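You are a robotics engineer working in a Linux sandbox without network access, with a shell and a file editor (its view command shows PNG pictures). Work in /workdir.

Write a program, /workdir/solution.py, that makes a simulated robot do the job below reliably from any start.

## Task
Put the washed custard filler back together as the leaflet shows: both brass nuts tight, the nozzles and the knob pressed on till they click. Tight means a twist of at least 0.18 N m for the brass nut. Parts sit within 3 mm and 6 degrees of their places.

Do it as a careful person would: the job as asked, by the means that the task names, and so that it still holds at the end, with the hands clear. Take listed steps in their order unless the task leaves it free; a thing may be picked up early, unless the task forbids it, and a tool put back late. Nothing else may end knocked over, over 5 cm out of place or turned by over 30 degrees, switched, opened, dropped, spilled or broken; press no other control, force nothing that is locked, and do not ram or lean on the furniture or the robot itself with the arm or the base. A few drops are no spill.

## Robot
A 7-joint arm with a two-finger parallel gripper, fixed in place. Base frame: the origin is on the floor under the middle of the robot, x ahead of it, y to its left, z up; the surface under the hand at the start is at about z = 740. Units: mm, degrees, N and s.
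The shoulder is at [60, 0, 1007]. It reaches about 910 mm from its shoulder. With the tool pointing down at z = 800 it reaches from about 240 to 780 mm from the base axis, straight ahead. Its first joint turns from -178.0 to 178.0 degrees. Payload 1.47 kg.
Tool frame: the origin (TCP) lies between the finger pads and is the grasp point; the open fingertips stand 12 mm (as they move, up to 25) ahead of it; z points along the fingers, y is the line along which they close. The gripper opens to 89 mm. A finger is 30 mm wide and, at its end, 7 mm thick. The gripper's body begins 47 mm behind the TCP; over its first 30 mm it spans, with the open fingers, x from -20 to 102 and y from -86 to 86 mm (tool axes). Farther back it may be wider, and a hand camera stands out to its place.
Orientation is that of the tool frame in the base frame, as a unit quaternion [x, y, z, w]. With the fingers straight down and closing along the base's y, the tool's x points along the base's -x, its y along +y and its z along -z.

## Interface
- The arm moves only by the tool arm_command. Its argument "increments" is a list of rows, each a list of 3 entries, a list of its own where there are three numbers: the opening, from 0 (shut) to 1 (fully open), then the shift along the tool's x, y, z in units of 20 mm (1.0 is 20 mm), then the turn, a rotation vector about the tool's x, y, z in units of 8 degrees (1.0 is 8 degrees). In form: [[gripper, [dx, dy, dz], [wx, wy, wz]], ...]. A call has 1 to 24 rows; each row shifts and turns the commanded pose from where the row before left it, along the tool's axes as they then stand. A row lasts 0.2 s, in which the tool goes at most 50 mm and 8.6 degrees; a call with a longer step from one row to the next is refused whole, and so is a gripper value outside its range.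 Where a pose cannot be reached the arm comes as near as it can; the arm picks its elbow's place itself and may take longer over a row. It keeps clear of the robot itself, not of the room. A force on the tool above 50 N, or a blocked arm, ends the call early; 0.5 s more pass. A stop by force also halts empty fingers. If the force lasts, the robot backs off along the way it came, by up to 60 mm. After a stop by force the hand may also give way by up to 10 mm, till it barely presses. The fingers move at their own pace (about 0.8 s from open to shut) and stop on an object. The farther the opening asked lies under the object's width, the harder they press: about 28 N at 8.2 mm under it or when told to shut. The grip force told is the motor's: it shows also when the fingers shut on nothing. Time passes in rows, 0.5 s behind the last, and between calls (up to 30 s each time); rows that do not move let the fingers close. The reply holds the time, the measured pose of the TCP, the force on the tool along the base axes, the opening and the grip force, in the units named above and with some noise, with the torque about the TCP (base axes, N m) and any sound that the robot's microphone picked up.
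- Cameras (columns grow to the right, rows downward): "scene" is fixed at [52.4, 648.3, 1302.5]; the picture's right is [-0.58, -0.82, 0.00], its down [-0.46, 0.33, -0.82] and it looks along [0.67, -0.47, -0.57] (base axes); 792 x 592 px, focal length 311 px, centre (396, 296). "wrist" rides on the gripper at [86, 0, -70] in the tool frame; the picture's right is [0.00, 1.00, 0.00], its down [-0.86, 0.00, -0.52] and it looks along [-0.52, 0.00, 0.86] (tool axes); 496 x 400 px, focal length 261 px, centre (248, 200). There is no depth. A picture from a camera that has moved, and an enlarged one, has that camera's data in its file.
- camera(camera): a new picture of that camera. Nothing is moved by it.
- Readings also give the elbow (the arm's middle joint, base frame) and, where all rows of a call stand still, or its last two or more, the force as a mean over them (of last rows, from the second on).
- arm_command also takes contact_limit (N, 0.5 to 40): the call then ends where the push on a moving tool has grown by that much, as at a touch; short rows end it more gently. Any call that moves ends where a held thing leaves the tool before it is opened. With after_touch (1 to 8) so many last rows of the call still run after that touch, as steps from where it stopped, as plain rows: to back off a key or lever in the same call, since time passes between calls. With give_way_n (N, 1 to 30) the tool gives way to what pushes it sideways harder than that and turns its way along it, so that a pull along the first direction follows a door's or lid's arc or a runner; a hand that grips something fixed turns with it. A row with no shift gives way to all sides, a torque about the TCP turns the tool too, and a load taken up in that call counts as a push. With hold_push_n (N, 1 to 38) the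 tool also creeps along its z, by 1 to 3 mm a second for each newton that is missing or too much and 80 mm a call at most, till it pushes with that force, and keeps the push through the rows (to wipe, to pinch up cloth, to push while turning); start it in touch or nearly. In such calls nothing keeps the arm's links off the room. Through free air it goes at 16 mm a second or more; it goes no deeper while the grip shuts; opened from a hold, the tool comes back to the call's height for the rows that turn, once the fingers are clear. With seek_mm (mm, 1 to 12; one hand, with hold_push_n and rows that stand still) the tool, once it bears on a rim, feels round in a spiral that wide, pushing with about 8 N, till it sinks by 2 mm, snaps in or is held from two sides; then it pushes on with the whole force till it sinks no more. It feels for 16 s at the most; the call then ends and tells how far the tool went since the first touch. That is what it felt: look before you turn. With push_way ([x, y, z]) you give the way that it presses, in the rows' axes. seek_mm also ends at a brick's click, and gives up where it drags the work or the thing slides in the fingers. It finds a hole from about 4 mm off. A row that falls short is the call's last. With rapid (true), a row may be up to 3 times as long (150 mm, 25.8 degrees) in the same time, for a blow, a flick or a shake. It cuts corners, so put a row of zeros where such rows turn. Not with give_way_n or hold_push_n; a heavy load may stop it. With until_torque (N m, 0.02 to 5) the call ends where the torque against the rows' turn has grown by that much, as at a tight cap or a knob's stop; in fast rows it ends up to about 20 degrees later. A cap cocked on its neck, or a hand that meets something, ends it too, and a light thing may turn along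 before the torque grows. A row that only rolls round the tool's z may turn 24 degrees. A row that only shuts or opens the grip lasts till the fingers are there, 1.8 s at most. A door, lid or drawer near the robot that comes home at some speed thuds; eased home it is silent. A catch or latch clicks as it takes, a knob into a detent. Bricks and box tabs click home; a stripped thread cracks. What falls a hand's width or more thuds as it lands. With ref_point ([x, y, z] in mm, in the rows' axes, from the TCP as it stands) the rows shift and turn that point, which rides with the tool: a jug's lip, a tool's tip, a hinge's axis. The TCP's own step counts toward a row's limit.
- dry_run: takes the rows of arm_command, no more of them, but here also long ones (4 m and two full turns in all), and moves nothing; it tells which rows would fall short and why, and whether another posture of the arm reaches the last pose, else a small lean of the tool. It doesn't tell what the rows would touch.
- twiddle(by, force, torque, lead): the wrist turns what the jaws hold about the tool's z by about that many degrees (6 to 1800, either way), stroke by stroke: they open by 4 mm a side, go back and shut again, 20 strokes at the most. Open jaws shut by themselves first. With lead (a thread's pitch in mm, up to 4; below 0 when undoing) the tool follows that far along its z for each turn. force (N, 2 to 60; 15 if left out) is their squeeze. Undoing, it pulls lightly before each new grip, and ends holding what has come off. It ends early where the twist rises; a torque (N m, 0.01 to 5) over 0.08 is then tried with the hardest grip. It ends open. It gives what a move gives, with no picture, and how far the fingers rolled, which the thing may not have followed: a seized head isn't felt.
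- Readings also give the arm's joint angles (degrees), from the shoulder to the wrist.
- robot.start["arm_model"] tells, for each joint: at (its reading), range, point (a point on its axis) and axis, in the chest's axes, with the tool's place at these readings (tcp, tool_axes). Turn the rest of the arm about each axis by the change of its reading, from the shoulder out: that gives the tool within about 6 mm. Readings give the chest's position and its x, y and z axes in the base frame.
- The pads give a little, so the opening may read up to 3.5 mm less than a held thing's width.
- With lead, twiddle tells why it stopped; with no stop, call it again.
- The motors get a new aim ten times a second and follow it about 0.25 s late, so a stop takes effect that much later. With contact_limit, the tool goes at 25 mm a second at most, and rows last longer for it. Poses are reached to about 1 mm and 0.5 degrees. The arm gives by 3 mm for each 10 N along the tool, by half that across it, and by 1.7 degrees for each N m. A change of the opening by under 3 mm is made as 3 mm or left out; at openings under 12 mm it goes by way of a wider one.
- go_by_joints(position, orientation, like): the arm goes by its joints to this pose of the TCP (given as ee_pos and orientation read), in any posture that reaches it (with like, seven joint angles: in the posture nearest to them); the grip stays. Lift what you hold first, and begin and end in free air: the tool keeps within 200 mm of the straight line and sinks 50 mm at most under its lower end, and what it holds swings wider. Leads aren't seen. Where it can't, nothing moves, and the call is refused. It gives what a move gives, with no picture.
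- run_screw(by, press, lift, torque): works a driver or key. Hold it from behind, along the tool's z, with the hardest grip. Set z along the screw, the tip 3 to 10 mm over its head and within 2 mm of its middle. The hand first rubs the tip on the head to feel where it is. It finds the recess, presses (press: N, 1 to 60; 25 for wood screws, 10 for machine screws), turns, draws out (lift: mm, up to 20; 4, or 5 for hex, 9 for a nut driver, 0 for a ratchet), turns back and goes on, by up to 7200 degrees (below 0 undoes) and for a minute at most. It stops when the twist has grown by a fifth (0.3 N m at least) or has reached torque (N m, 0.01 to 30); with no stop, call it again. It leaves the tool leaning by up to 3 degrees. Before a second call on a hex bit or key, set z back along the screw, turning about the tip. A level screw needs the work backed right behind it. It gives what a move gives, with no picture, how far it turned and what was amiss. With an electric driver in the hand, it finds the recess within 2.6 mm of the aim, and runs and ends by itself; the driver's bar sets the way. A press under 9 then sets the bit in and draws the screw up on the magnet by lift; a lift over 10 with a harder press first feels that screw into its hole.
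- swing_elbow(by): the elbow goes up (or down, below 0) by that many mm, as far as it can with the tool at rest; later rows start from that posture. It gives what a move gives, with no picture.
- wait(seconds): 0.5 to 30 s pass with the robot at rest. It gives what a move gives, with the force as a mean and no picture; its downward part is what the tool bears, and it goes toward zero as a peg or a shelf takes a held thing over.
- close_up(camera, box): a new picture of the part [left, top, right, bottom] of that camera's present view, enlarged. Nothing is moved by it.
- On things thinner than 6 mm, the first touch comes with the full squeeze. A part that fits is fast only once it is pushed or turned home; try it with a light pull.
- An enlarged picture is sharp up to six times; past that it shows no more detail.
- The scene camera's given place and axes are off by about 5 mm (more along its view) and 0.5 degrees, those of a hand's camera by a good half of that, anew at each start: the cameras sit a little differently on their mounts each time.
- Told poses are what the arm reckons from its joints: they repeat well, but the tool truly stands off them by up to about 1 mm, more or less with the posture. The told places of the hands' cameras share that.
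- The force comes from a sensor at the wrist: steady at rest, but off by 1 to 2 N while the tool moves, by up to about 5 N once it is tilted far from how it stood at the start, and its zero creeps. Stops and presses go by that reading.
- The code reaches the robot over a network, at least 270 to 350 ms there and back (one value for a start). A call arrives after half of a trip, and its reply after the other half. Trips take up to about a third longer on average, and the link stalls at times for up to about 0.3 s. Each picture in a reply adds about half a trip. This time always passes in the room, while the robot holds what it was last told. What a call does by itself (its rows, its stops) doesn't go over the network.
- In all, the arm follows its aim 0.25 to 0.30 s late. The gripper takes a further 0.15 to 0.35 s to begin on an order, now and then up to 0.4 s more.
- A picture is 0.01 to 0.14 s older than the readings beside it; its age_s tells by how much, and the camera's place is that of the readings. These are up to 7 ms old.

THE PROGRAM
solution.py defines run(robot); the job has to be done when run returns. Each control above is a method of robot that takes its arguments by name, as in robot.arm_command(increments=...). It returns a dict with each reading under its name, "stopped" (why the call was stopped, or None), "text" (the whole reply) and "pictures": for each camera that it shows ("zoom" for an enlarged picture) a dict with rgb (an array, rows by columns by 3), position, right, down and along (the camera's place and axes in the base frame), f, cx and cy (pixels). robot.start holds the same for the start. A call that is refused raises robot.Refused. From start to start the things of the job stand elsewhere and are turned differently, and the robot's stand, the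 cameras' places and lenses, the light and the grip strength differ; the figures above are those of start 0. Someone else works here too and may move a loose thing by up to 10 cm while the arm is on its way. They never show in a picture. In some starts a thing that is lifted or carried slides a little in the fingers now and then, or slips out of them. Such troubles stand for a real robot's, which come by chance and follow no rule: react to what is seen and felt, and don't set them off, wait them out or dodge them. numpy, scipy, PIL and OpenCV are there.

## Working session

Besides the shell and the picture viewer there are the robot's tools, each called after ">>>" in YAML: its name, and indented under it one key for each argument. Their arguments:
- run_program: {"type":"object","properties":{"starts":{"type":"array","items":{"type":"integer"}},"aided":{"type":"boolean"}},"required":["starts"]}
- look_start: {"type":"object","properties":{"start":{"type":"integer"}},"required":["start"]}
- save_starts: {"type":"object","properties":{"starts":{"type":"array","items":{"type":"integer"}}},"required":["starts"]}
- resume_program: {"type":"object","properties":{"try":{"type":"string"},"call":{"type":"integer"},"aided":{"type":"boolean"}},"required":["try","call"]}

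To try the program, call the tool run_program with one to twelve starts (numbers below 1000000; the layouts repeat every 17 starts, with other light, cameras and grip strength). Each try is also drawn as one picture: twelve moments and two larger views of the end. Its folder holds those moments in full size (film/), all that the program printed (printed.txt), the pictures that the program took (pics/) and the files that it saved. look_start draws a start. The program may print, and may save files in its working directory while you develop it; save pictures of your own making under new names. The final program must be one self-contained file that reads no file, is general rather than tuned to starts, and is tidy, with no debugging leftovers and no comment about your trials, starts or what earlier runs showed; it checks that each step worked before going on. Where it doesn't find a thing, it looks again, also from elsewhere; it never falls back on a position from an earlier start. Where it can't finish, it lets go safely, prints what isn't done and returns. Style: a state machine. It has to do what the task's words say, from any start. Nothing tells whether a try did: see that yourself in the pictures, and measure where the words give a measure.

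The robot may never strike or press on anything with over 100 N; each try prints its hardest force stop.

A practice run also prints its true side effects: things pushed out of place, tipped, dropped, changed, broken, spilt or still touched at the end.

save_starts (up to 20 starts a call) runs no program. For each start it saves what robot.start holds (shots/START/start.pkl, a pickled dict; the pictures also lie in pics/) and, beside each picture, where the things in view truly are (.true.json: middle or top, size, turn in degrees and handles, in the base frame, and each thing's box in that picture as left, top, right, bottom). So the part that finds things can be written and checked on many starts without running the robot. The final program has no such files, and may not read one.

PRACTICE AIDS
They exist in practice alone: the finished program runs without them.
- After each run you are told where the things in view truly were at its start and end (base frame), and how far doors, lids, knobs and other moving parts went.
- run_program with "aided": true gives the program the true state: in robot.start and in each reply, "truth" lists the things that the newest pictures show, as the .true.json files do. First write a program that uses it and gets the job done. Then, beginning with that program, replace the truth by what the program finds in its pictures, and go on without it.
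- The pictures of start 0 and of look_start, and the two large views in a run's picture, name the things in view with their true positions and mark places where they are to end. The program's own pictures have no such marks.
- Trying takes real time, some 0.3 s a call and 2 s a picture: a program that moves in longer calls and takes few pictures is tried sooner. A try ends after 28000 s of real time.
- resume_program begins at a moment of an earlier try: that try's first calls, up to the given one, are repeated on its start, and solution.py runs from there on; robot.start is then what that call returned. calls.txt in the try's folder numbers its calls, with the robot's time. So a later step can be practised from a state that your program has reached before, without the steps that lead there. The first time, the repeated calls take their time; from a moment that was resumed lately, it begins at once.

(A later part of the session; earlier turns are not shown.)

View /tmp/a.png

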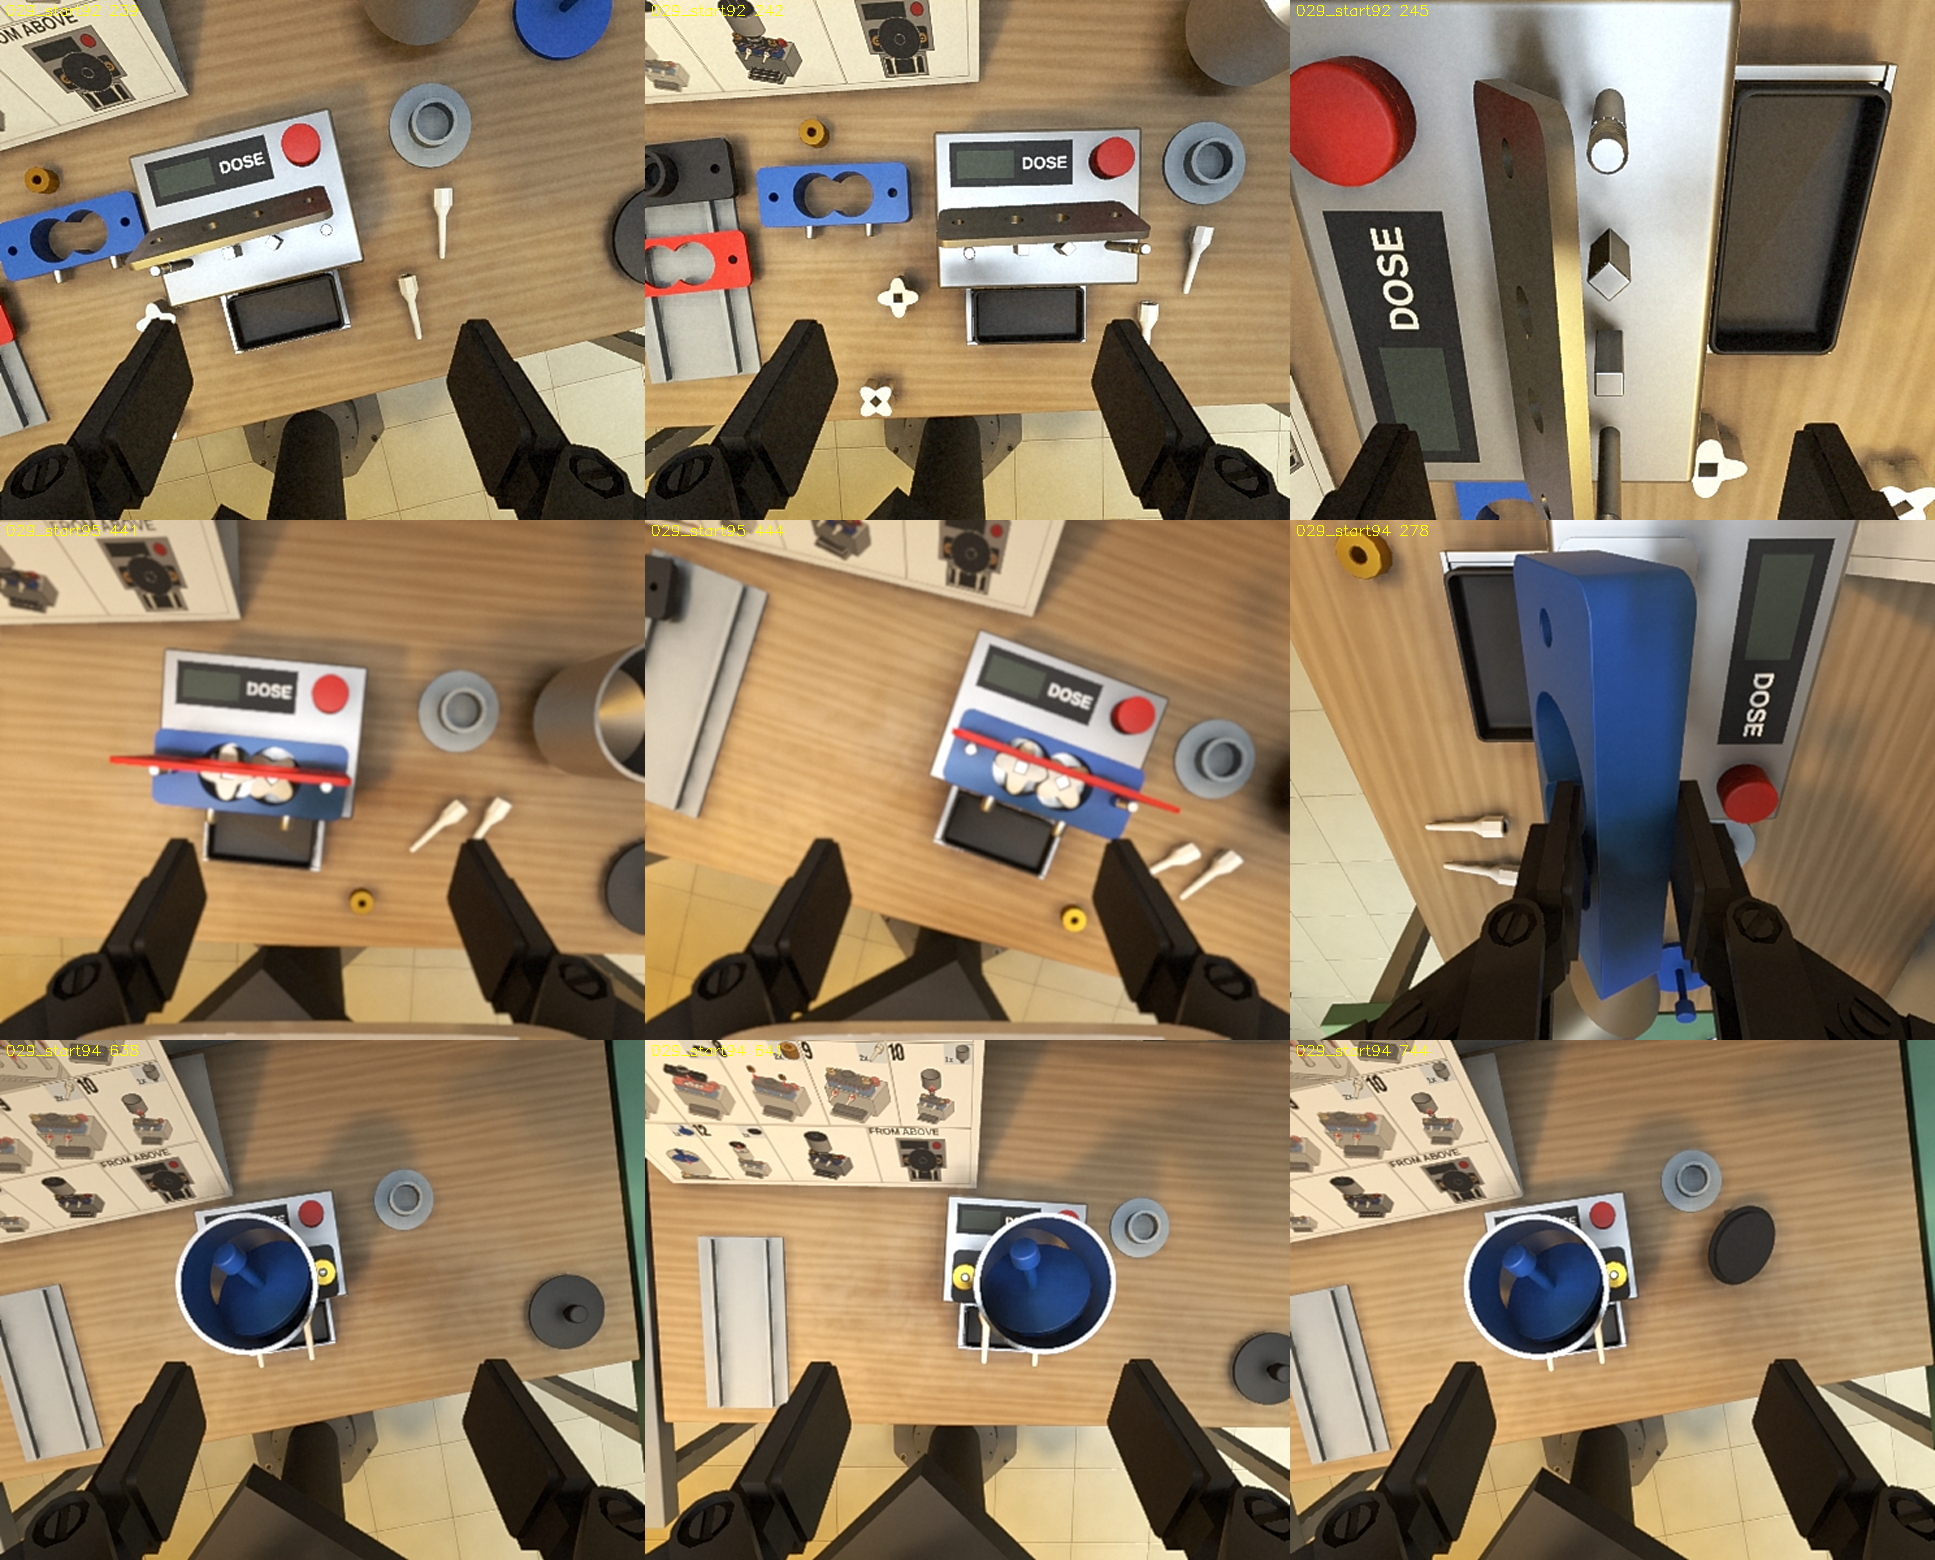

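```bash
cd /workdir && wc -l src/*.py && cat src/60_world.py
```

```text
    94 src/10_geometry.py
   179 src/20_solids.py
   256 src/30_parts.py
   196 src/40_fit.py
   262 src/50_search.py
   206 src/60_world.py
   121 src/70_arm.py
   256 src/80_plan.py
   532 src/90_machine.py
  2102 total
# ---------------------------------------------------------------- what is known of the room

LYING = (8, 8, 0.25, 0.2, 0.2, 8)
LEANING = (8, 8, 6, 8, 8, 8)
SETTLED = (0.7, 0.7, 0.3, 0.1, 0.1, 0.3)
FIRM_HOLD = (1, 0.5, 0.3, 0.5, 0.7, 1)
LOOSE_HOLD = (3, 0.7, 3, 1, 5, 3)
PLATES = (WEAR_PLATE, GASKET, COVER)


class Thing:
    def __init__(self, kind, pose, score=0.0):
        self.kind, self.pose, self.score = kind, pose, score
        self.mounted = False

    @property
    def body(self):
        return self.kind.shape, self.pose

    @property
    def skin(self):
        return carry(self.pose, self.kind.shape.skin)

    @property
    def middle(self):
        return carry(self.pose, self.kind.shape.middle)


def gap(body, others, enough=30.0):
    """The least distance between a body and some others, if it is less than `enough`."""
    shape, pose = body
    for other, other_pose in others:
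        into_other = inverse(other_pose) @ pose
        for a, b, relative in ((shape, other, into_other), (other, shape, inverse(into_other))):
            middle = carry(relative, a.middle)
            if length(middle - np.clip(middle, b.low, b.high)) > a.radius + max(enough, 0):
                break
            points = carry(relative, a.skin)
            points = points[length(points - np.clip(points, b.low, b.high)) <= max(enough, 0)]
            if len(points):
                enough = min(enough, b.distance(points).min())
    return enough


def nearest_views(views, point, count=2):
    return sorted(views, key=lambda v: length(v.eye - point) + 500 * (not v.sees(point[None])[0]))[:count]


def face_spigots(views, pose):
    """The housing's pose or its half turn: whichever has the spigots where something stands out."""
    def contrast(pose):
        points = carry(pose, [[(x + dx, y, 14) for x in (-30, 30) for y in (-34, -37, -40)] for dx in (-12, 0, 12)])
        tones = [sample(view.tone, view.project(points))[:, view.sees(points[1])] for view in views]
        return sum(np.minimum(length(t[1] - t[0]), length(t[1] - t[2])).sum() for t in tones)
    return max(pose, pose @ turn(z=180), key=contrast)


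def face_bore(view, pose):
    """The knob's pose or its overturned one, by whether the end that faces the camera is dark in the middle."""
    facing, averted = sorted((pose, KNOB.overturned(pose)), key=lambda p: length(p[:3, 3] - view.eye))
    if angle_between(facing[:3, 3] - view.eye, facing[:3, 2]) > 72:
        return pose
    rings = carry(facing, [with_z(arc(radius), 0) for radius in (1.5, 9)])
    middle, around = np.median(sample(view.rgb, view.project(rings))[..., 0], axis=1)
    return facing if middle < 0.5 * around else averted


def sighting(views, kind, fit, score):
    """A thing found by a search and a fit. Steel mirrors the table, and is given a head start for that."""
    pose = face_spigots(views, fit.pose) if kind is HOUSING else fit.pose
    return Thing(kind, pose, score + fit.score + 0.25 * (kind.colour == "steel"))


def likeliest(things, least):
    return max((thing for thing in things if thing.score > least), key=lambda thing: thing.score, default=None)


def best_fit(*fits):
    """The first of the fits, unless a later one is clearly better."""
    best = fits[0]
    for fit in fits[1:]:
        best = fit if fit.score > best.score + 0.05 * (best is fits[0]) else best
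    return best


def find_table(views):
    """The table top's rough pose, with its y away from the robot."""
    pose = Mosaic(views, shift(SHOULDER[0]), (1100, 1100), 8).search(TABLE_TOP, border=380)[0][1]
    return pose if pose[:3, 1] @ pose[:3, 3] > 0 else pose @ turn(z=180)


class World:
    def __init__(self, views):
        self.table = Fit(views, TABLE_TOP.shape, find_table(views), (8, 8, 0.1, 0.01, 0.01, 1), reach=14).pose
        hits = Mosaic(views, self.table, (500, 275)).search(LEAFLET, border=40, yaws=range(-6, 7))
        self.leaflet = LEAFLET_BOARD, hits[0][1]
        self.things, self.supports, self.floor = [], [], TABLE
        self.random = np.random.default_rng(0)

    def all(self, kind):
        return [thing for thing in self.things if thing.kind is kind]

    def add(self, thing):
        self.things += [thing] if thing else []

    def missing(self, kinds):
        return [kind for kind in kinds for _ in range(kind.count - len(self.all(kind)))]

    def bodies(self, *but):
        return [thing.body for thing in self.things if thing not in but]

    def obstacles(self, *but):
        return [self.leaflet, (WALL, self.table), *self.bodies(*but)]

    def neighbours(self, thing):
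        """The other loose parts, with the nearest first."""
        others = [other for other in self.things if other.kind in PARTS and not other.mounted and other is not thing]
        return sorted(others, key=lambda other: gap(other.body, [thing.body], 100))

    def inset(self, point):
        """How far a point is from the table's edge."""
        return (TABLE_TOP.shape.high - np.abs(carry(inverse(self.table), point)))[:2].min()

    def tall(self):
        return [self.leaflet] + [t.body for t in self.things if t.kind in (BASE, HOPPER)]

    def move(self, thing, pose):
        """Set a thing's pose; what is mounted on the base goes along with it."""
        for rider in self.things:
            if rider.mounted and thing.kind is BASE:
                rider.pose = pose @ inverse(thing.pose) @ rider.pose
        thing.pose = pose

    def mosaic(self, views):
        return Mosaic(views, self.table, (560, 335), blockers=self.tall())

    def spot(self, mosaic, kind):
        """The best match for a kind of thing where no known thing lies, if it is a good one."""
        taken = self.obstacles() + self.supports * (kind not in PLATES)
        border, reach = (86, 14) if kind is HOPPER else (45, 6)
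        hits = mosaic.search(kind, self.floor + 12 * (kind in PLATES), taken, border)
        found = []
        for score, pose in hits:
            if score > hits[0][0] - 0.12 and gap((kind.shape, pose), taken) > -8:
                views = nearest_views(mosaic.views, carry(pose, kind.shape.middle))
                spreads = [LYING] + [LEANING] * (kind in PLATES)
                fit = best_fit(*[Fit(views, kind.shape, pose, spread, reach, self.tall()) for spread in spreads])
                found.append(sighting(views, kind, fit, score))
        return likeliest(found, 0.87)

    def settled(self, kind, pose, height, tilt):
        """The pose laid level on the table, if it is within this height and tilt of that."""
        level = shift(*carry(pose, kind.shape.middle)[:2], self.floor) @ kind.levelled(pose)
        near = bottom(kind.shape, pose) < self.floor + height and angle_between(level[2, :3], pose[2, :3]) < tilt
        return level if near or kind is BASE else pose

    def room(self, shape, others):
        """Points at which the middle of a thing could come to rest: on the table or on other things."""
        axes = [np.arange(low, high, 5 + shape.radius / 10) for low, high in ((-500, 500), (-275, 275), (2, 290))]
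        points = carry(self.table, np.stack(np.meshgrid(*axes), axis=-1).reshape(-1, 3))
        distance = points[:, 2] - self.floor
        for other, pose in others + self.supports:
            local = carry(inverse(pose), points)
            near = np.all((local > other.low - shape.radius) & (local < other.high + shape.radius), axis=1)
            distance[near] = np.minimum(distance[near], other.distance(local[near]))
        points = points[(distance > 0) & (distance < 8 + 0.75 * shape.radius)]
        return points[LEAFLET_BOARD.distance(carry(inverse(self.leaflet[1]), points)) > 0]

    def hunt(self, views, kind):
        """Matches for a kind of thing that may lie anywhere and anyhow; good ones score about 2 or more."""
        shape, found = kind.shape, []
        things = [thing for thing in self.things if kind is not BASE or not (thing.kind is BASE or thing.mounted)]
        others = [thing.body for thing in things]
        firm = [thing.body for thing in things if thing.mounted or thing.kind in (BASE, kind)
                or Fit(views, *thing.body, SETTLED, 3, self.bodies(thing)).score > 0.45]
        hits = Swarm(views, kind, self.floor, [self.leaflet, *others], self.random).search(self.room(shape, others))
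        if kind is WEAR_PLATE:
            hits += find_by_holes(views, self.tall())
        for score, pose in hits:
            pose = kind.face_up(pose)
            guesses = [(self.settled(kind, pose, 12, 100), LYING)] + [(pose, LEANING)] * (kind is not BASE)
            fits = [Fit(views, shape, guess, spread, 5, others) for guess, spread in guesses]
            fits = [fit for fit in fits if fit.score > 0.25
                    and min(bottom(shape, fit.pose) - self.floor, gap((shape, fit.pose), firm)) > -6]
            if fits:
                found.append(sighting(views, kind, likeliest(fits, 0), 2 * score))
        return found

    def comb(self, views, kind):
        return [thing for pair in zip(views, views[1:]) for thing in self.hunt(pair, kind)]

    def vacancies(self, thing):
        """Places on the table where a thing might be set down: where it is, and the roomiest ones near by."""
        x, y = np.meshgrid(np.arange(-440, 441, 20), np.arange(-220, 221, 20))
        places = carry(self.table, np.stack([x, y, 0 * x], axis=-1))[..., :2]
        bodies = self.obstacles(thing) + self.supports
        clutter = cKDTree(np.vstack([carry(pose, shape.skin)[:, :2] for shape, pose in bodies]))
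        outline = spaced(carry(thing.kind.levelled(thing.pose), thing.kind.shape.skin), 40)
        rooms = [clutter.query(places[..., None, :] + carry(turn(z=yaw), outline)[:, :2])[0].min(axis=-1)
                 for yaw in range(0, 360, 30)]
        merit = np.minimum(np.percentile(rooms, 80, axis=0), 45) - 0.03 * length(places - thing.middle[:2])
        merit -= 100 * (np.abs(length(places - SHOULDER[:2]) - 500) > 170)
        inward = unit((SHOULDER - thing.middle)[:2])
        near = [thing.middle[:2] + step * inward for step in (0, 40, 80)] * (bottom(*thing.body) < self.floor + 10)
        return [np.append(place, self.floor) for place in (*near, *places[peaks(merit, 6, 3)])]
```

```bash
cd /workdir && cat src/90_machine.py | head -520
```

```text
# ---------------------------------------------------------------- the state machine

MOST_SETBACKS = 10
HOME = 2.8
TWISTS = (0.3, 0.3, 0.3, 0.28, 0.26, 0.24, 0.24)
SWEEPS = ((530, 1100, -34, range(57, -64, -20)), (370, 1070, -24, range(-52, 49, 25)))


class Setback(Exception):
    """Something did not go as it should."""


def require(condition, trouble):
    if not condition:
        raise Setback(trouble)


class Job:
    """Each state is a method that returns the next state. A failed check leads to `recover`.

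    `thing` is the part at hand, `hold` its pose in the tool's frame while it is held, `seat` its goal in the host's."""

    def __init__(self, robot):
        self.robot, self.arm = robot, Arm(robot)
        self.world, self.views = None, []
        self.steps = list(STEPS)
        self.begin_step()

    def begin_step(self):
        self.thing = self.grip = self.hold = self.seat = None
        self.setbacks = self.new_plans = self.arm.clicks = 0
        self.failed_grips, self.visited, self.felt_home = [], [], False

    def advance(self, state):
        try:
            return state()
        except (Setback, self.robot.Refused) as trouble:
            print(f"{self.step.kind.name}, {state.__name__}: {trouble}")
            self.setbacks += 1
            if self.setbacks > MOST_SETBACKS:
                return self.give_up if self.setbacks < MOST_SETBACKS + 4 else None
            return self.recover

    # ------------------------------------------------------------ what the states share

    @property
    def step(self):
        return self.steps[0] if self.steps else STEPS[-1]

    @property
    def host(self):
        return self.world.all(self.step.host)[0]

    @property
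    def seen(self):
        """The score from which a fit counts; a part that has had to be looked for may show less well."""
        return max(0.32, 0.5 - 0.06 * self.setbacks)

    def loose(self):
        return [thing for thing in self.world.all(self.step.kind) if not thing.mounted]

    def off_seat(self, pose):
        """How far a pose is out along the seat's axis, how far beside it, and by how many degrees it is turned."""
        relative, period = inverse(self.host.pose @ self.step.seat) @ pose, self.step.kind.period
        yaw = abs(wrap(heading(relative[:3, 0]), period)) if period >= 90 else 0.0
        return relative[2, 3], length(relative[:2, 3]), max(yaw, angle_between(relative[:3, 2], UP))

    def engaged(self, pose):
        out, beside, turned = self.off_seat(pose)
        return -6 < out < self.step.lead_in + 1.5 and beside < 6 and turned < 15

    def seated(self, pose):
        out, beside, turned = self.off_seat(pose)
        return abs(out) < 3.5 and beside < 3.5 and turned < 6

    def distance_out(self):
        return self.off_seat(self.arm.pose @ self.hold)[0]

    def tool_for(self, distance):
        """The tool's pose that has the held part this far out from its seat."""
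        return self.host.pose @ self.seat @ shift(z=distance) @ inverse(self.hold)

    def goals(self, thing):
        """The poses in which a thing would be on its seat; none if it is only in the way."""
        if thing.kind is not self.step.kind:
            return []
        goals = [self.host.pose @ self.step.seat @ spin for spin in thing.kind.spins]
        if self.engaged(thing.pose):
            return [min(goals, key=lambda goal: length(rotvec(inverse(goal) @ thing.pose)))]
        return goals

    def holding(self):
        arm = self.arm
        return self.hold is not None and arm.width > 0.45 * self.grip.width and "left the tool" not in arm.text

    def travel(self, goal, slack=0.6):
        """Go to a pose, clear of all known things. The arm may end `slack` times 10 mm or 7 degrees short of it."""
        arm, held = self.arm, self.hold is not None
        obstacles = self.world.obstacles(*[self.thing] * held) if self.world else []
        load = (self.thing.kind.shape, self.hold) if held else None
        route = plan_route(arm, goal, obstacles, load)
        if (arm.twisted() and not held) or not arm.can_follow(route + [raised(goal, -80)]):
            arm.follow(plan_route(arm, elbow_room(arm, obstacles, load), obstacles, load))
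            require(not arm.stopped, arm.stopped)
            arm.unwind()
            route = plan_route(arm, goal, obstacles, load)
        arm.follow(route + [goal])
        require(not arm.stopped and rows_needed(arm.pose, goal, 10) < slack, arm.stopped or "the arm fell short")

    def slide_to(self, distance, limit):
        """Move the held part along the seat's axis, unless the force on it grows by the limit."""
        axis = (self.host.pose @ self.seat)[:3, 2]
        self.arm.line(shift(*axis * (distance - self.distance_out())) @ self.arm.aim, 4, contact_limit=limit)
        require(self.holding(), "it slipped out of the fingers")

    def push(self, force, rows=10, **options):
        self.arm.stand(rows, hold_push_n=force, push_way=(-self.hold[:3, 2]).tolist(), **options)
        require(self.holding(), "it slipped out of the fingers")

    def let_go(self):
        if self.hold is not None:
            self.thing.pose, self.hold = self.arm.pose @ self.hold, None
        self.arm.open(self.grip.opening)

    def withdraw(self):
        over, before, _ = way_in(self.arm.aim, self.thing.kind)
        self.arm.follow(straight(self.arm.aim, before, 13) + straight(before, over))

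    def over_seat(self, height, opening):
        """An upright pose of the tool with its fingertips this high over the seat."""
        tool = swing(self.arm.aim[:3, 2], -UP) @ self.arm.aim
        tool[:3, 3] = carry(self.host.pose @ self.seat, UP * (height + fingertip(opening)))
        return tool

    def overlook(self, place, enlarge=False):
        """A pair of views from above of the surroundings of a place and, if asked for, a pair of enlarged ones."""
        bearing, radius = heading(place - SHOULDER), np.clip(length((place - SHOULDER)[:2]) - 35, 280, 690)
        subjects = [None, np.array([place, (*place[:2], TABLE)])] if enlarge else [None]
        views = []
        for side in (-1, 1):
            aside = side * np.degrees((45 + 8 * self.setbacks) / radius)
            tool = within_reach(from_polar([bearing + aside, radius, max(TABLE + 220, place[2] + 110), 0, -26, 0]))
            self.travel(in_the_clear(tool, FULL_OPENING, self.world.obstacles()), slack=8)
            views.append([self.arm.look(subject, 85) for subject in subjects])
        return list(zip(*views))

    def measure(self, thing):
        """A fit of a thing that lies near the hand."""
        kind, others = thing.kind, self.world.bodies(thing)
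        view = self.arm.look(thing.skin)
        guesses = [(self.world.settled(kind, thing.pose, 3, 25), LYING, 5)] * (kind not in PLATES)
        guesses += [(thing.pose, LEANING, 5), (thing.pose, LEANING, 9)]
        fit = best_fit(*[Fit([view], kind.shape, *guess, others) for guess in guesses])
        if kind is KNOB:
            fit.pose = face_bore(view, fit.pose)
        return fit

    def see_neighbours(self):
        for other in self.world.neighbours(self.thing):
            if gap(other.body, [self.thing.body]) < 20:
                fit = self.measure(other)
                other.pose = fit.pose if fit.score > 0.5 and fit.count > 2 * other.kind.shape.radius else other.pose

    def see_thing(self, slack):
        """Measure where the part lies. Tells whether it is within `slack` mm of the plan, and the grip still works."""
        thing, before = self.thing, self.thing.skin
        fit = self.measure(thing)
        require(fit.score > self.seen, "it is not where it was")
        thing.pose = fit.pose
        tool = thing.pose @ self.grip.tool
        as_planned = (length(thing.skin - before).max() < slack and stretch(tool) < LONGEST_STRETCH + 5
                      and clearance(tool, self.grip.opening, self.world.obstacles(thing)) > -1)
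        if not as_planned:
            self.plan_anew("it does not lie as it seemed to")
        return as_planned

    def see_hold(self):
        """Measure how the part sits in the fingers, between which it may have slid, swung or sagged."""
        thing, arm = self.thing, self.arm
        guess, shape, others = arm.pose @ self.hold, thing.kind.shape, self.world.bodies(thing)
        view = arm.look(carry(guess, shape.skin), 12)
        guess = arm.pose @ self.hold
        fit = best_fit(Fit([view], shape, guess, FIRM_HOLD, 2.5, others, arm.pose),
                       Fit([view], shape, guess, LOOSE_HOLD, 6, others, arm.pose))
        if fit.score < 0.55 and self.grip.width < 10:
            sags = [guess @ self.grip.pivoted(turn(x=angle)) for angle in (-18, -12, -6, 6, 12, 18)]
            fit = best_fit(fit, *[Fit([view], shape, sag, LOOSE_HOLD, 6, others, arm.pose) for sag in sags])
        if fit.score < 0.55:
            whole = arm.look()
            swings = [guess @ self.grip.pivoted(turn(y=angle)) for angle in np.arange(-60, 60, 200 / shape.radius)]
            hits = rummage(whole, thing.kind, swings, lattice(16, 1) @ (arm.pose @ turn(x=90))[:3, :3].T)[:3]
            fit = best_fit(fit, *[Fit([view, whole], shape, hit, LOOSE_HOLD, 4, others, arm.pose) for hit in hits])
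        require(fit.score > self.seen, "it does not sit in the fingers as it should")
        thing.pose, self.hold = fit.pose, inverse(arm.pose) @ fit.pose

    def see_host(self):
        """Measure the base and the part's host from where the hand is. False if the base is not where it was."""
        for host in dict.fromkeys((self.world.all(BASE)[0], self.host)):
            view = self.arm.look(host.skin, 8)
            fit = best_fit(*[Fit([view], host.kind.shape, host.pose, spread, reach, self.world.bodies(host))
                             for spread, reach in ((SETTLED, 3), (LYING, 9))])
            in_view = fit.count > 0.8 * host.kind.shape.radius
            if in_view and fit.score > 0.35:
                self.world.move(host, fit.pose)
            elif in_view and host.kind is BASE:
                return False
        return True

    def put_down(self, **purpose):
        """Set the held part down, if possible as a detour with this purpose. Tells whether it lies level."""
        picks = [(0, self.grip.shut(self.hold))]
        _, level, rest = plan_detour(self.world, self.thing, picks, **purpose)
        if not level:
            rest = plan_righting(self.world, self.thing, picks)[2]
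        require(rest is not None, "there is no place to set it down")
        tool = rest @ inverse(self.hold)
        self.travel(raised(tool, self.grip.lift))
        self.arm.line(raised(tool, -1), 4, contact_limit=6)
        self.let_go()
        self.thing.pose = rest
        self.withdraw()
        return bool(level)

    def plan_anew(self, reason):
        """A few changes of plan are part of the work; more than that count as setbacks."""
        self.new_plans += 1
        require(self.new_plans % 4, reason)

    # ------------------------------------------------------------ states: getting to know the table

    def sweep(self):
        earlier = [View(self.robot.start["pictures"]["scene"]), *self.views]
        self.views, self.arm.opening = [], FULL_OPENING
        for radius, height, lean, offsets in SWEEPS:
            middle = heading(find_table(earlier + self.views)[:3, 3] - SHOULDER) + wrap(7 * self.setbacks, 20)
            for offset in offsets:
                bearing = np.clip(middle + offset, -WIDEST_BEARING, WIDEST_BEARING)
                self.travel(from_polar([bearing, radius, height, 0, lean, 0]), slack=8)
                self.views.append(self.arm.look())
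        return self.take_stock if self.world else self.calibrate

    def calibrate(self):
        rough = World(self.views)
        base = rough.spot(rough.mosaic(self.views), BASE)
        require(base, "the filler's base is not to be seen")
        bearing, radius = to_polar(shift(*base.middle) @ turn(x=180))[:2]
        views = []
        for roll in (135, 45, -45, -135):
            self.travel(from_polar([bearing, radius, TABLE + 200, 0, 0, roll]), slack=3)
            views.append(self.arm.look(base.skin))
        correction, base.pose = calibrate(views, BASE.shape, base.pose)
        require(all(Fit([view], BASE.shape, base.pose, SETTLED, 1.5).score > 0.35 for view in views), "the base has moved")
        self.arm.correction = correction
        for view in self.views:
            view.pose = view.told @ correction
        self.world = World(self.views)
        self.world.things, self.world.floor = [base], float(base.pose[2, 3])
        return self.take_stock

    def take_stock(self):
        world = self.world
        for kinds in (PARTS[:9], (STAND, *PARTS[9:])):
            mosaic = world.mosaic(self.views)
            for kind in world.missing(kinds):
                world.add(world.spot(mosaic, kind))
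        world.supports = world.supports or [(SUPPORT, t.pose) for t in world.things if t.kind in PLATES]
        for kind in world.missing(PARTS):
            world.add(likeliest(world.comb(self.views, kind), 1.8))
        require(self.setbacks or not world.missing(PARTS), "not all parts are to be seen")
        return self.choose if self.loose() else self.scour

    def scour(self):
        """The part lies level nowhere: pick out what looks most like it, to be looked at from close by."""
        hints = self.world.comb(self.views, self.step.kind)
        for hint in hints:
            hint.score -= 0.25 * sum(length(hint.middle - place) < 60 for place in self.visited)
        self.thing = likeliest(hints, 0)
        require(self.thing, "it is not to be seen")
        self.world.add(self.thing)
        self.visited.append(self.thing.middle)
        return self.search

    # ------------------------------------------------------------ states: one step of the leaflet

    def choose(self):
        loose = [thing for thing in self.loose() if self.engaged(thing.pose)] or self.loose()
        require(loose, "it is not to be seen")
        for plans in zip(*[plan_pick(self.world, thing, self.goals(thing), self.failed_grips) for thing in loose]):
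            _, grip, goal, self.thing = cheapest(plans)
            if grip:
                self.grip, self.seat = grip, inverse(self.host.pose) @ goal
                return self.approach
        self.failed_grips = []
        raise Setback("there is no way to grip it")

    def approach(self):
        self.arm.opening = self.grip.opening
        self.travel(way_in(self.thing.pose @ self.grip.tool, self.thing.kind)[0])
        self.see_neighbours()
        if not self.see_thing(25):
            return self.choose
        require(self.arm.line(way_in(self.thing.pose @ self.grip.tool, self.thing.kind)[1], 20), "the arm was stopped")
        return self.pick

    def pick(self):
        thing, arm, grip = self.thing, self.arm, self.grip
        if not self.see_thing(10):
            return self.choose
        _, before, tool = way_in(thing.pose @ grip.tool, thing.kind)
        arm.follow(straight(arm.aim, before) + straight(before, tool, 5), contact_limit=5)
        short = length((arm.pose - tool)[:3, 3])
        if thing.kind is TRAY and grip.carries and self.setbacks and 8 < short < 15:
            return self.turn_over
        require(short < 4, "the fingers met something")
        if not grip.width:
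            return self.drag
        arm.open(0)
        require(abs(arm.width - grip.width) < 5 and arm.width > 1.4, "the fingers missed it")
        self.hold, self.felt_home = grip.hold.copy(), False
        self.hold[[0, 2], 3] -= (inverse(tool) @ arm.pose)[[0, 2], 3]
        return self.align if self.engaged(thing.pose) else self.lift

    def turn_over(self):
        """The finger that should have gone into the tray has landed on its bottom."""
        self.thing.pose = TRAY.overturned(self.thing.pose)
        self.withdraw()
        self.plan_anew("it lies upside down")
        return self.choose

    def drag(self):
        arm, rest = self.arm, self.host.pose @ self.seat
        stroke = straight(arm.aim, shift(*(rest - self.thing.pose)[:2, 3]) @ arm.aim, 5)
        arm.follow([arm.aim] * 4 + stroke, hold_push_n=6, push_way=(-arm.aim[2, :3]).tolist())
        self.thing.pose = rest
        self.withdraw()
        self.plan_anew("it is still hemmed in")
        return self.search

    def lift(self):
        require(self.arm.line(raised(self.arm.aim, self.grip.lift), 12) and self.holding(), "it slipped out of the fingers")
        self.see_hold()
        return self.carry

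    def carry(self):
        _, grip, goal = plan_direct(self.world, self.thing, [(0, self.grip.shut(self.hold))], self.goals(self.thing))
        if not grip:
            return self.set_down
        self.seat = inverse(self.host.pose) @ goal
        self.travel(self.tool_for(self.step.lead_in + 18))
        require(self.holding(), "it slipped out of the fingers")
        return self.align

    def set_down(self):
        goals = self.goals(self.thing)
        level = self.put_down(goals=goals) if goals else self.put_down(blocked=self.loose())
        self.plan_anew("it still lies badly")
        return self.choose if level else self.search

    def align(self):
        self.see_hold()
        if not self.see_host():
            return self.find_base
        distance = self.distance_out()
        if distance > self.step.lead_in + 2:
            require(rows_needed(self.arm.pose, self.tool_for(distance), 10) < 0.6, "it has shifted")
        self.arm.line(self.tool_for(np.clip(distance, 0.5, self.step.lead_in + 4)), 5, contact_limit=12)
        return self.insert

    def insert(self):
        stalls = 0
        while self.distance_out() > self.step.firm + HOME:
            before = self.distance_out()
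            self.slide_to(-1.5, 6)
            if self.distance_out() > max(before - 1, self.step.firm + HOME):
                require(stalls < 2, "it does not go onto its seat")
                stalls += 1
                self.push(9, 6, seek_mm=2 + min(self.setbacks, 3))
                require(self.distance_out() < before - 1.5, "it does not go onto its seat")
        finishes = {KNOB: self.press_down, TRAY: self.rub_in, NOZZLE: self.press_on, NUT: self.screw}
        return finishes.get(self.step.kind, self.release)

    def rub_in(self):
        """The tray has little play in its shelf and may ride on the rim, so a fingertip on its floor rubs it in."""
        arm = self.arm
        self.let_go()
        arm.line(raised(arm.aim, -10), 2, contact_limit=3)
        strokes = np.array([(0, 0), (0, -9), (8, -8), (-8, -8), (0, -5)]) @ self.host.pose[:3, :2].T
        tools = [shift(*stroke) @ arm.aim for stroke in strokes]
        arm.follow([tool for a, b in zip(tools, tools[1:]) for tool in straight(a, b, 2)], hold_push_n=6)
        height = self.off_seat(arm.pose @ shift(z=fingertip(arm.width)))[0]
        arm.line(raised(arm.aim, 8))
        require(height < 7.5 + self.setbacks, "it does not lie flat")
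        return self.release

    def press_down(self):
        """The knob takes more force than the grip passes on, so the shut fingertips press it."""
        arm = self.arm
        self.let_go()
        top = self.over_seat(KNOB.shape.high[2], 0)
        arm.follow(straight(arm.aim, raised(arm.aim, 25), 13) + straight(raised(arm.aim, 25), raised(top, 10)))
        arm.open(0)
        arm.line(raised(top, -3), 2.5, contact_limit=4)
        for force in (20, 34, 38):
            if not arm.clicks:
                arm.stand(12, hold_push_n=force)
        arm.stand(6, hold_push_n=1)
        arm.line(raised(top, 10))
        require(arm.clicks, "it did not click")
        return self.release

    def press_on(self):
        for force in (12, 16, 22):
            if not self.arm.clicks:
                self.push(force)
        self.push(1, 6)
        require(self.arm.clicks, "it did not click")
        return self.release

    def screw(self):
        arm = self.arm
        height = np.clip(self.distance_out(), 0, self.step.firm) + 3
        self.let_go()
        arm.line(self.over_seat(height, self.grip.width), 4, contact_limit=8)
        for torque in TWISTS:
            arm.read(self.robot.twiddle(by=1800, force=20, torque=torque, lead=1.25))
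            if "torque asked" in arm.text:
                return self.release
            require(not arm.stopped or "N m" in arm.stopped, arm.stopped)
        raise Setback("it did not come tight")

    def release(self):
        self.let_go()
        self.thing.pose, self.felt_home = self.host.pose @ self.seat, True
        self.withdraw()
        return self.verify

    def verify(self):
        thing = self.thing
        view = self.arm.look(thing.skin)
        fits = [Fit([view], thing.kind.shape, thing.pose, spread, 4, self.world.bodies(thing)) for spread in (LYING, LEANING)]
        fit = fits[fits[1].score > fits[0].score + 0.3]
        require(fit.score > 0.3 and self.seated(fit.pose), "it is not on its seat")
        return self.next_step

    def next_step(self):
        self.thing.pose, self.thing.mounted = self.host.pose @ self.seat, True
        self.steps.pop(0)
        self.begin_step()
        return self.choose if self.steps else self.finish

    def finish(self):
        self.arm.line(raised(self.arm.aim, 40))
        print("The custard filler is assembled.")

    # ------------------------------------------------------------ states: when something went wrong

    def recover(self):
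        arm = self.arm
        arm.stand(1)
        if not self.thing:
            return self.sweep
        if not self.holding():
            if self.grip:
                self.let_go()
            self.withdraw()
            self.failed_grips += [self.grip] * (self.setbacks > 1)
            return self.search
        afresh = self.setbacks % 4 == 0
        if self.engaged(arm.pose @ self.hold):
            self.slide_to(self.step.lead_in + 15 if afresh else self.distance_out() + 5, 14)
            if self.engaged(arm.pose @ self.hold) or not afresh:
                return self.align
        arm.line(raised(arm.aim, 20))
        if afresh:
            return self.set_down
        self.see_hold()
        return self.carry

    def search(self):
        """Look for the part round the place where it was last. How a small one lies shows only in enlarged views."""
        world, lost = self.world, self.thing
        self.arm.opening = FULL_OPENING
        pairs = self.overlook(lost.middle, enlarge=lost.kind.shape.radius < 45)
        world.things.remove(lost)
        over_seat = lost.kind is self.step.kind and self.off_seat(lost.pose)[1] < 25
        for views in reversed(pairs):
            hits = world.hunt(views, lost.kind)
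            for hit in hits:
                hit.score += 0.25 * (over_seat and self.seated(hit.pose))
            found = likeliest(hits, max(1.25, 1.8 - 0.1 * self.setbacks * (not self.felt_home)))
            if found:
                break
        if self.felt_home and (not found or self.seated(found.pose)):
            found = lost
        if not found and over_seat and lost.kind is WEAR_PLATE and len(self.visited) < 3:
            return self.try_seat
        self.thing = found or world.spot(world.mosaic(pairs[0]), lost.kind)
        world.add(self.thing)
        require(self.thing, "it is not to be seen")
        return self.next_step if self.thing is lost else self.choose

    def try_seat(self):
        """The wear plate hardly shows against the steel of its seat; a close look and the fingers will tell."""
        self.thing = Thing(WEAR_PLATE, self.host.pose @ self.step.seat)
        self.world.add(self.thing)
        self.visited.append(self.thing.middle)
        return self.choose

    def find_base(self):
        base = self.world.all(BASE)[0]
        self.arm.line(raised(self.arm.aim, 70))
        views = self.overlook(base.middle + 130 * UP)[0]
        found = likeliest(self.world.hunt(views, BASE), 1.2)
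        if found:
            self.world.move(base, found.pose)
        raise Setback("the base has moved" if found else "the base is not to be seen")

    def give_up(self):
        if self.setbacks == MOST_SETBACKS + 1:
            print("Not done:", ", ".join(step.kind.name for step in self.steps))
```

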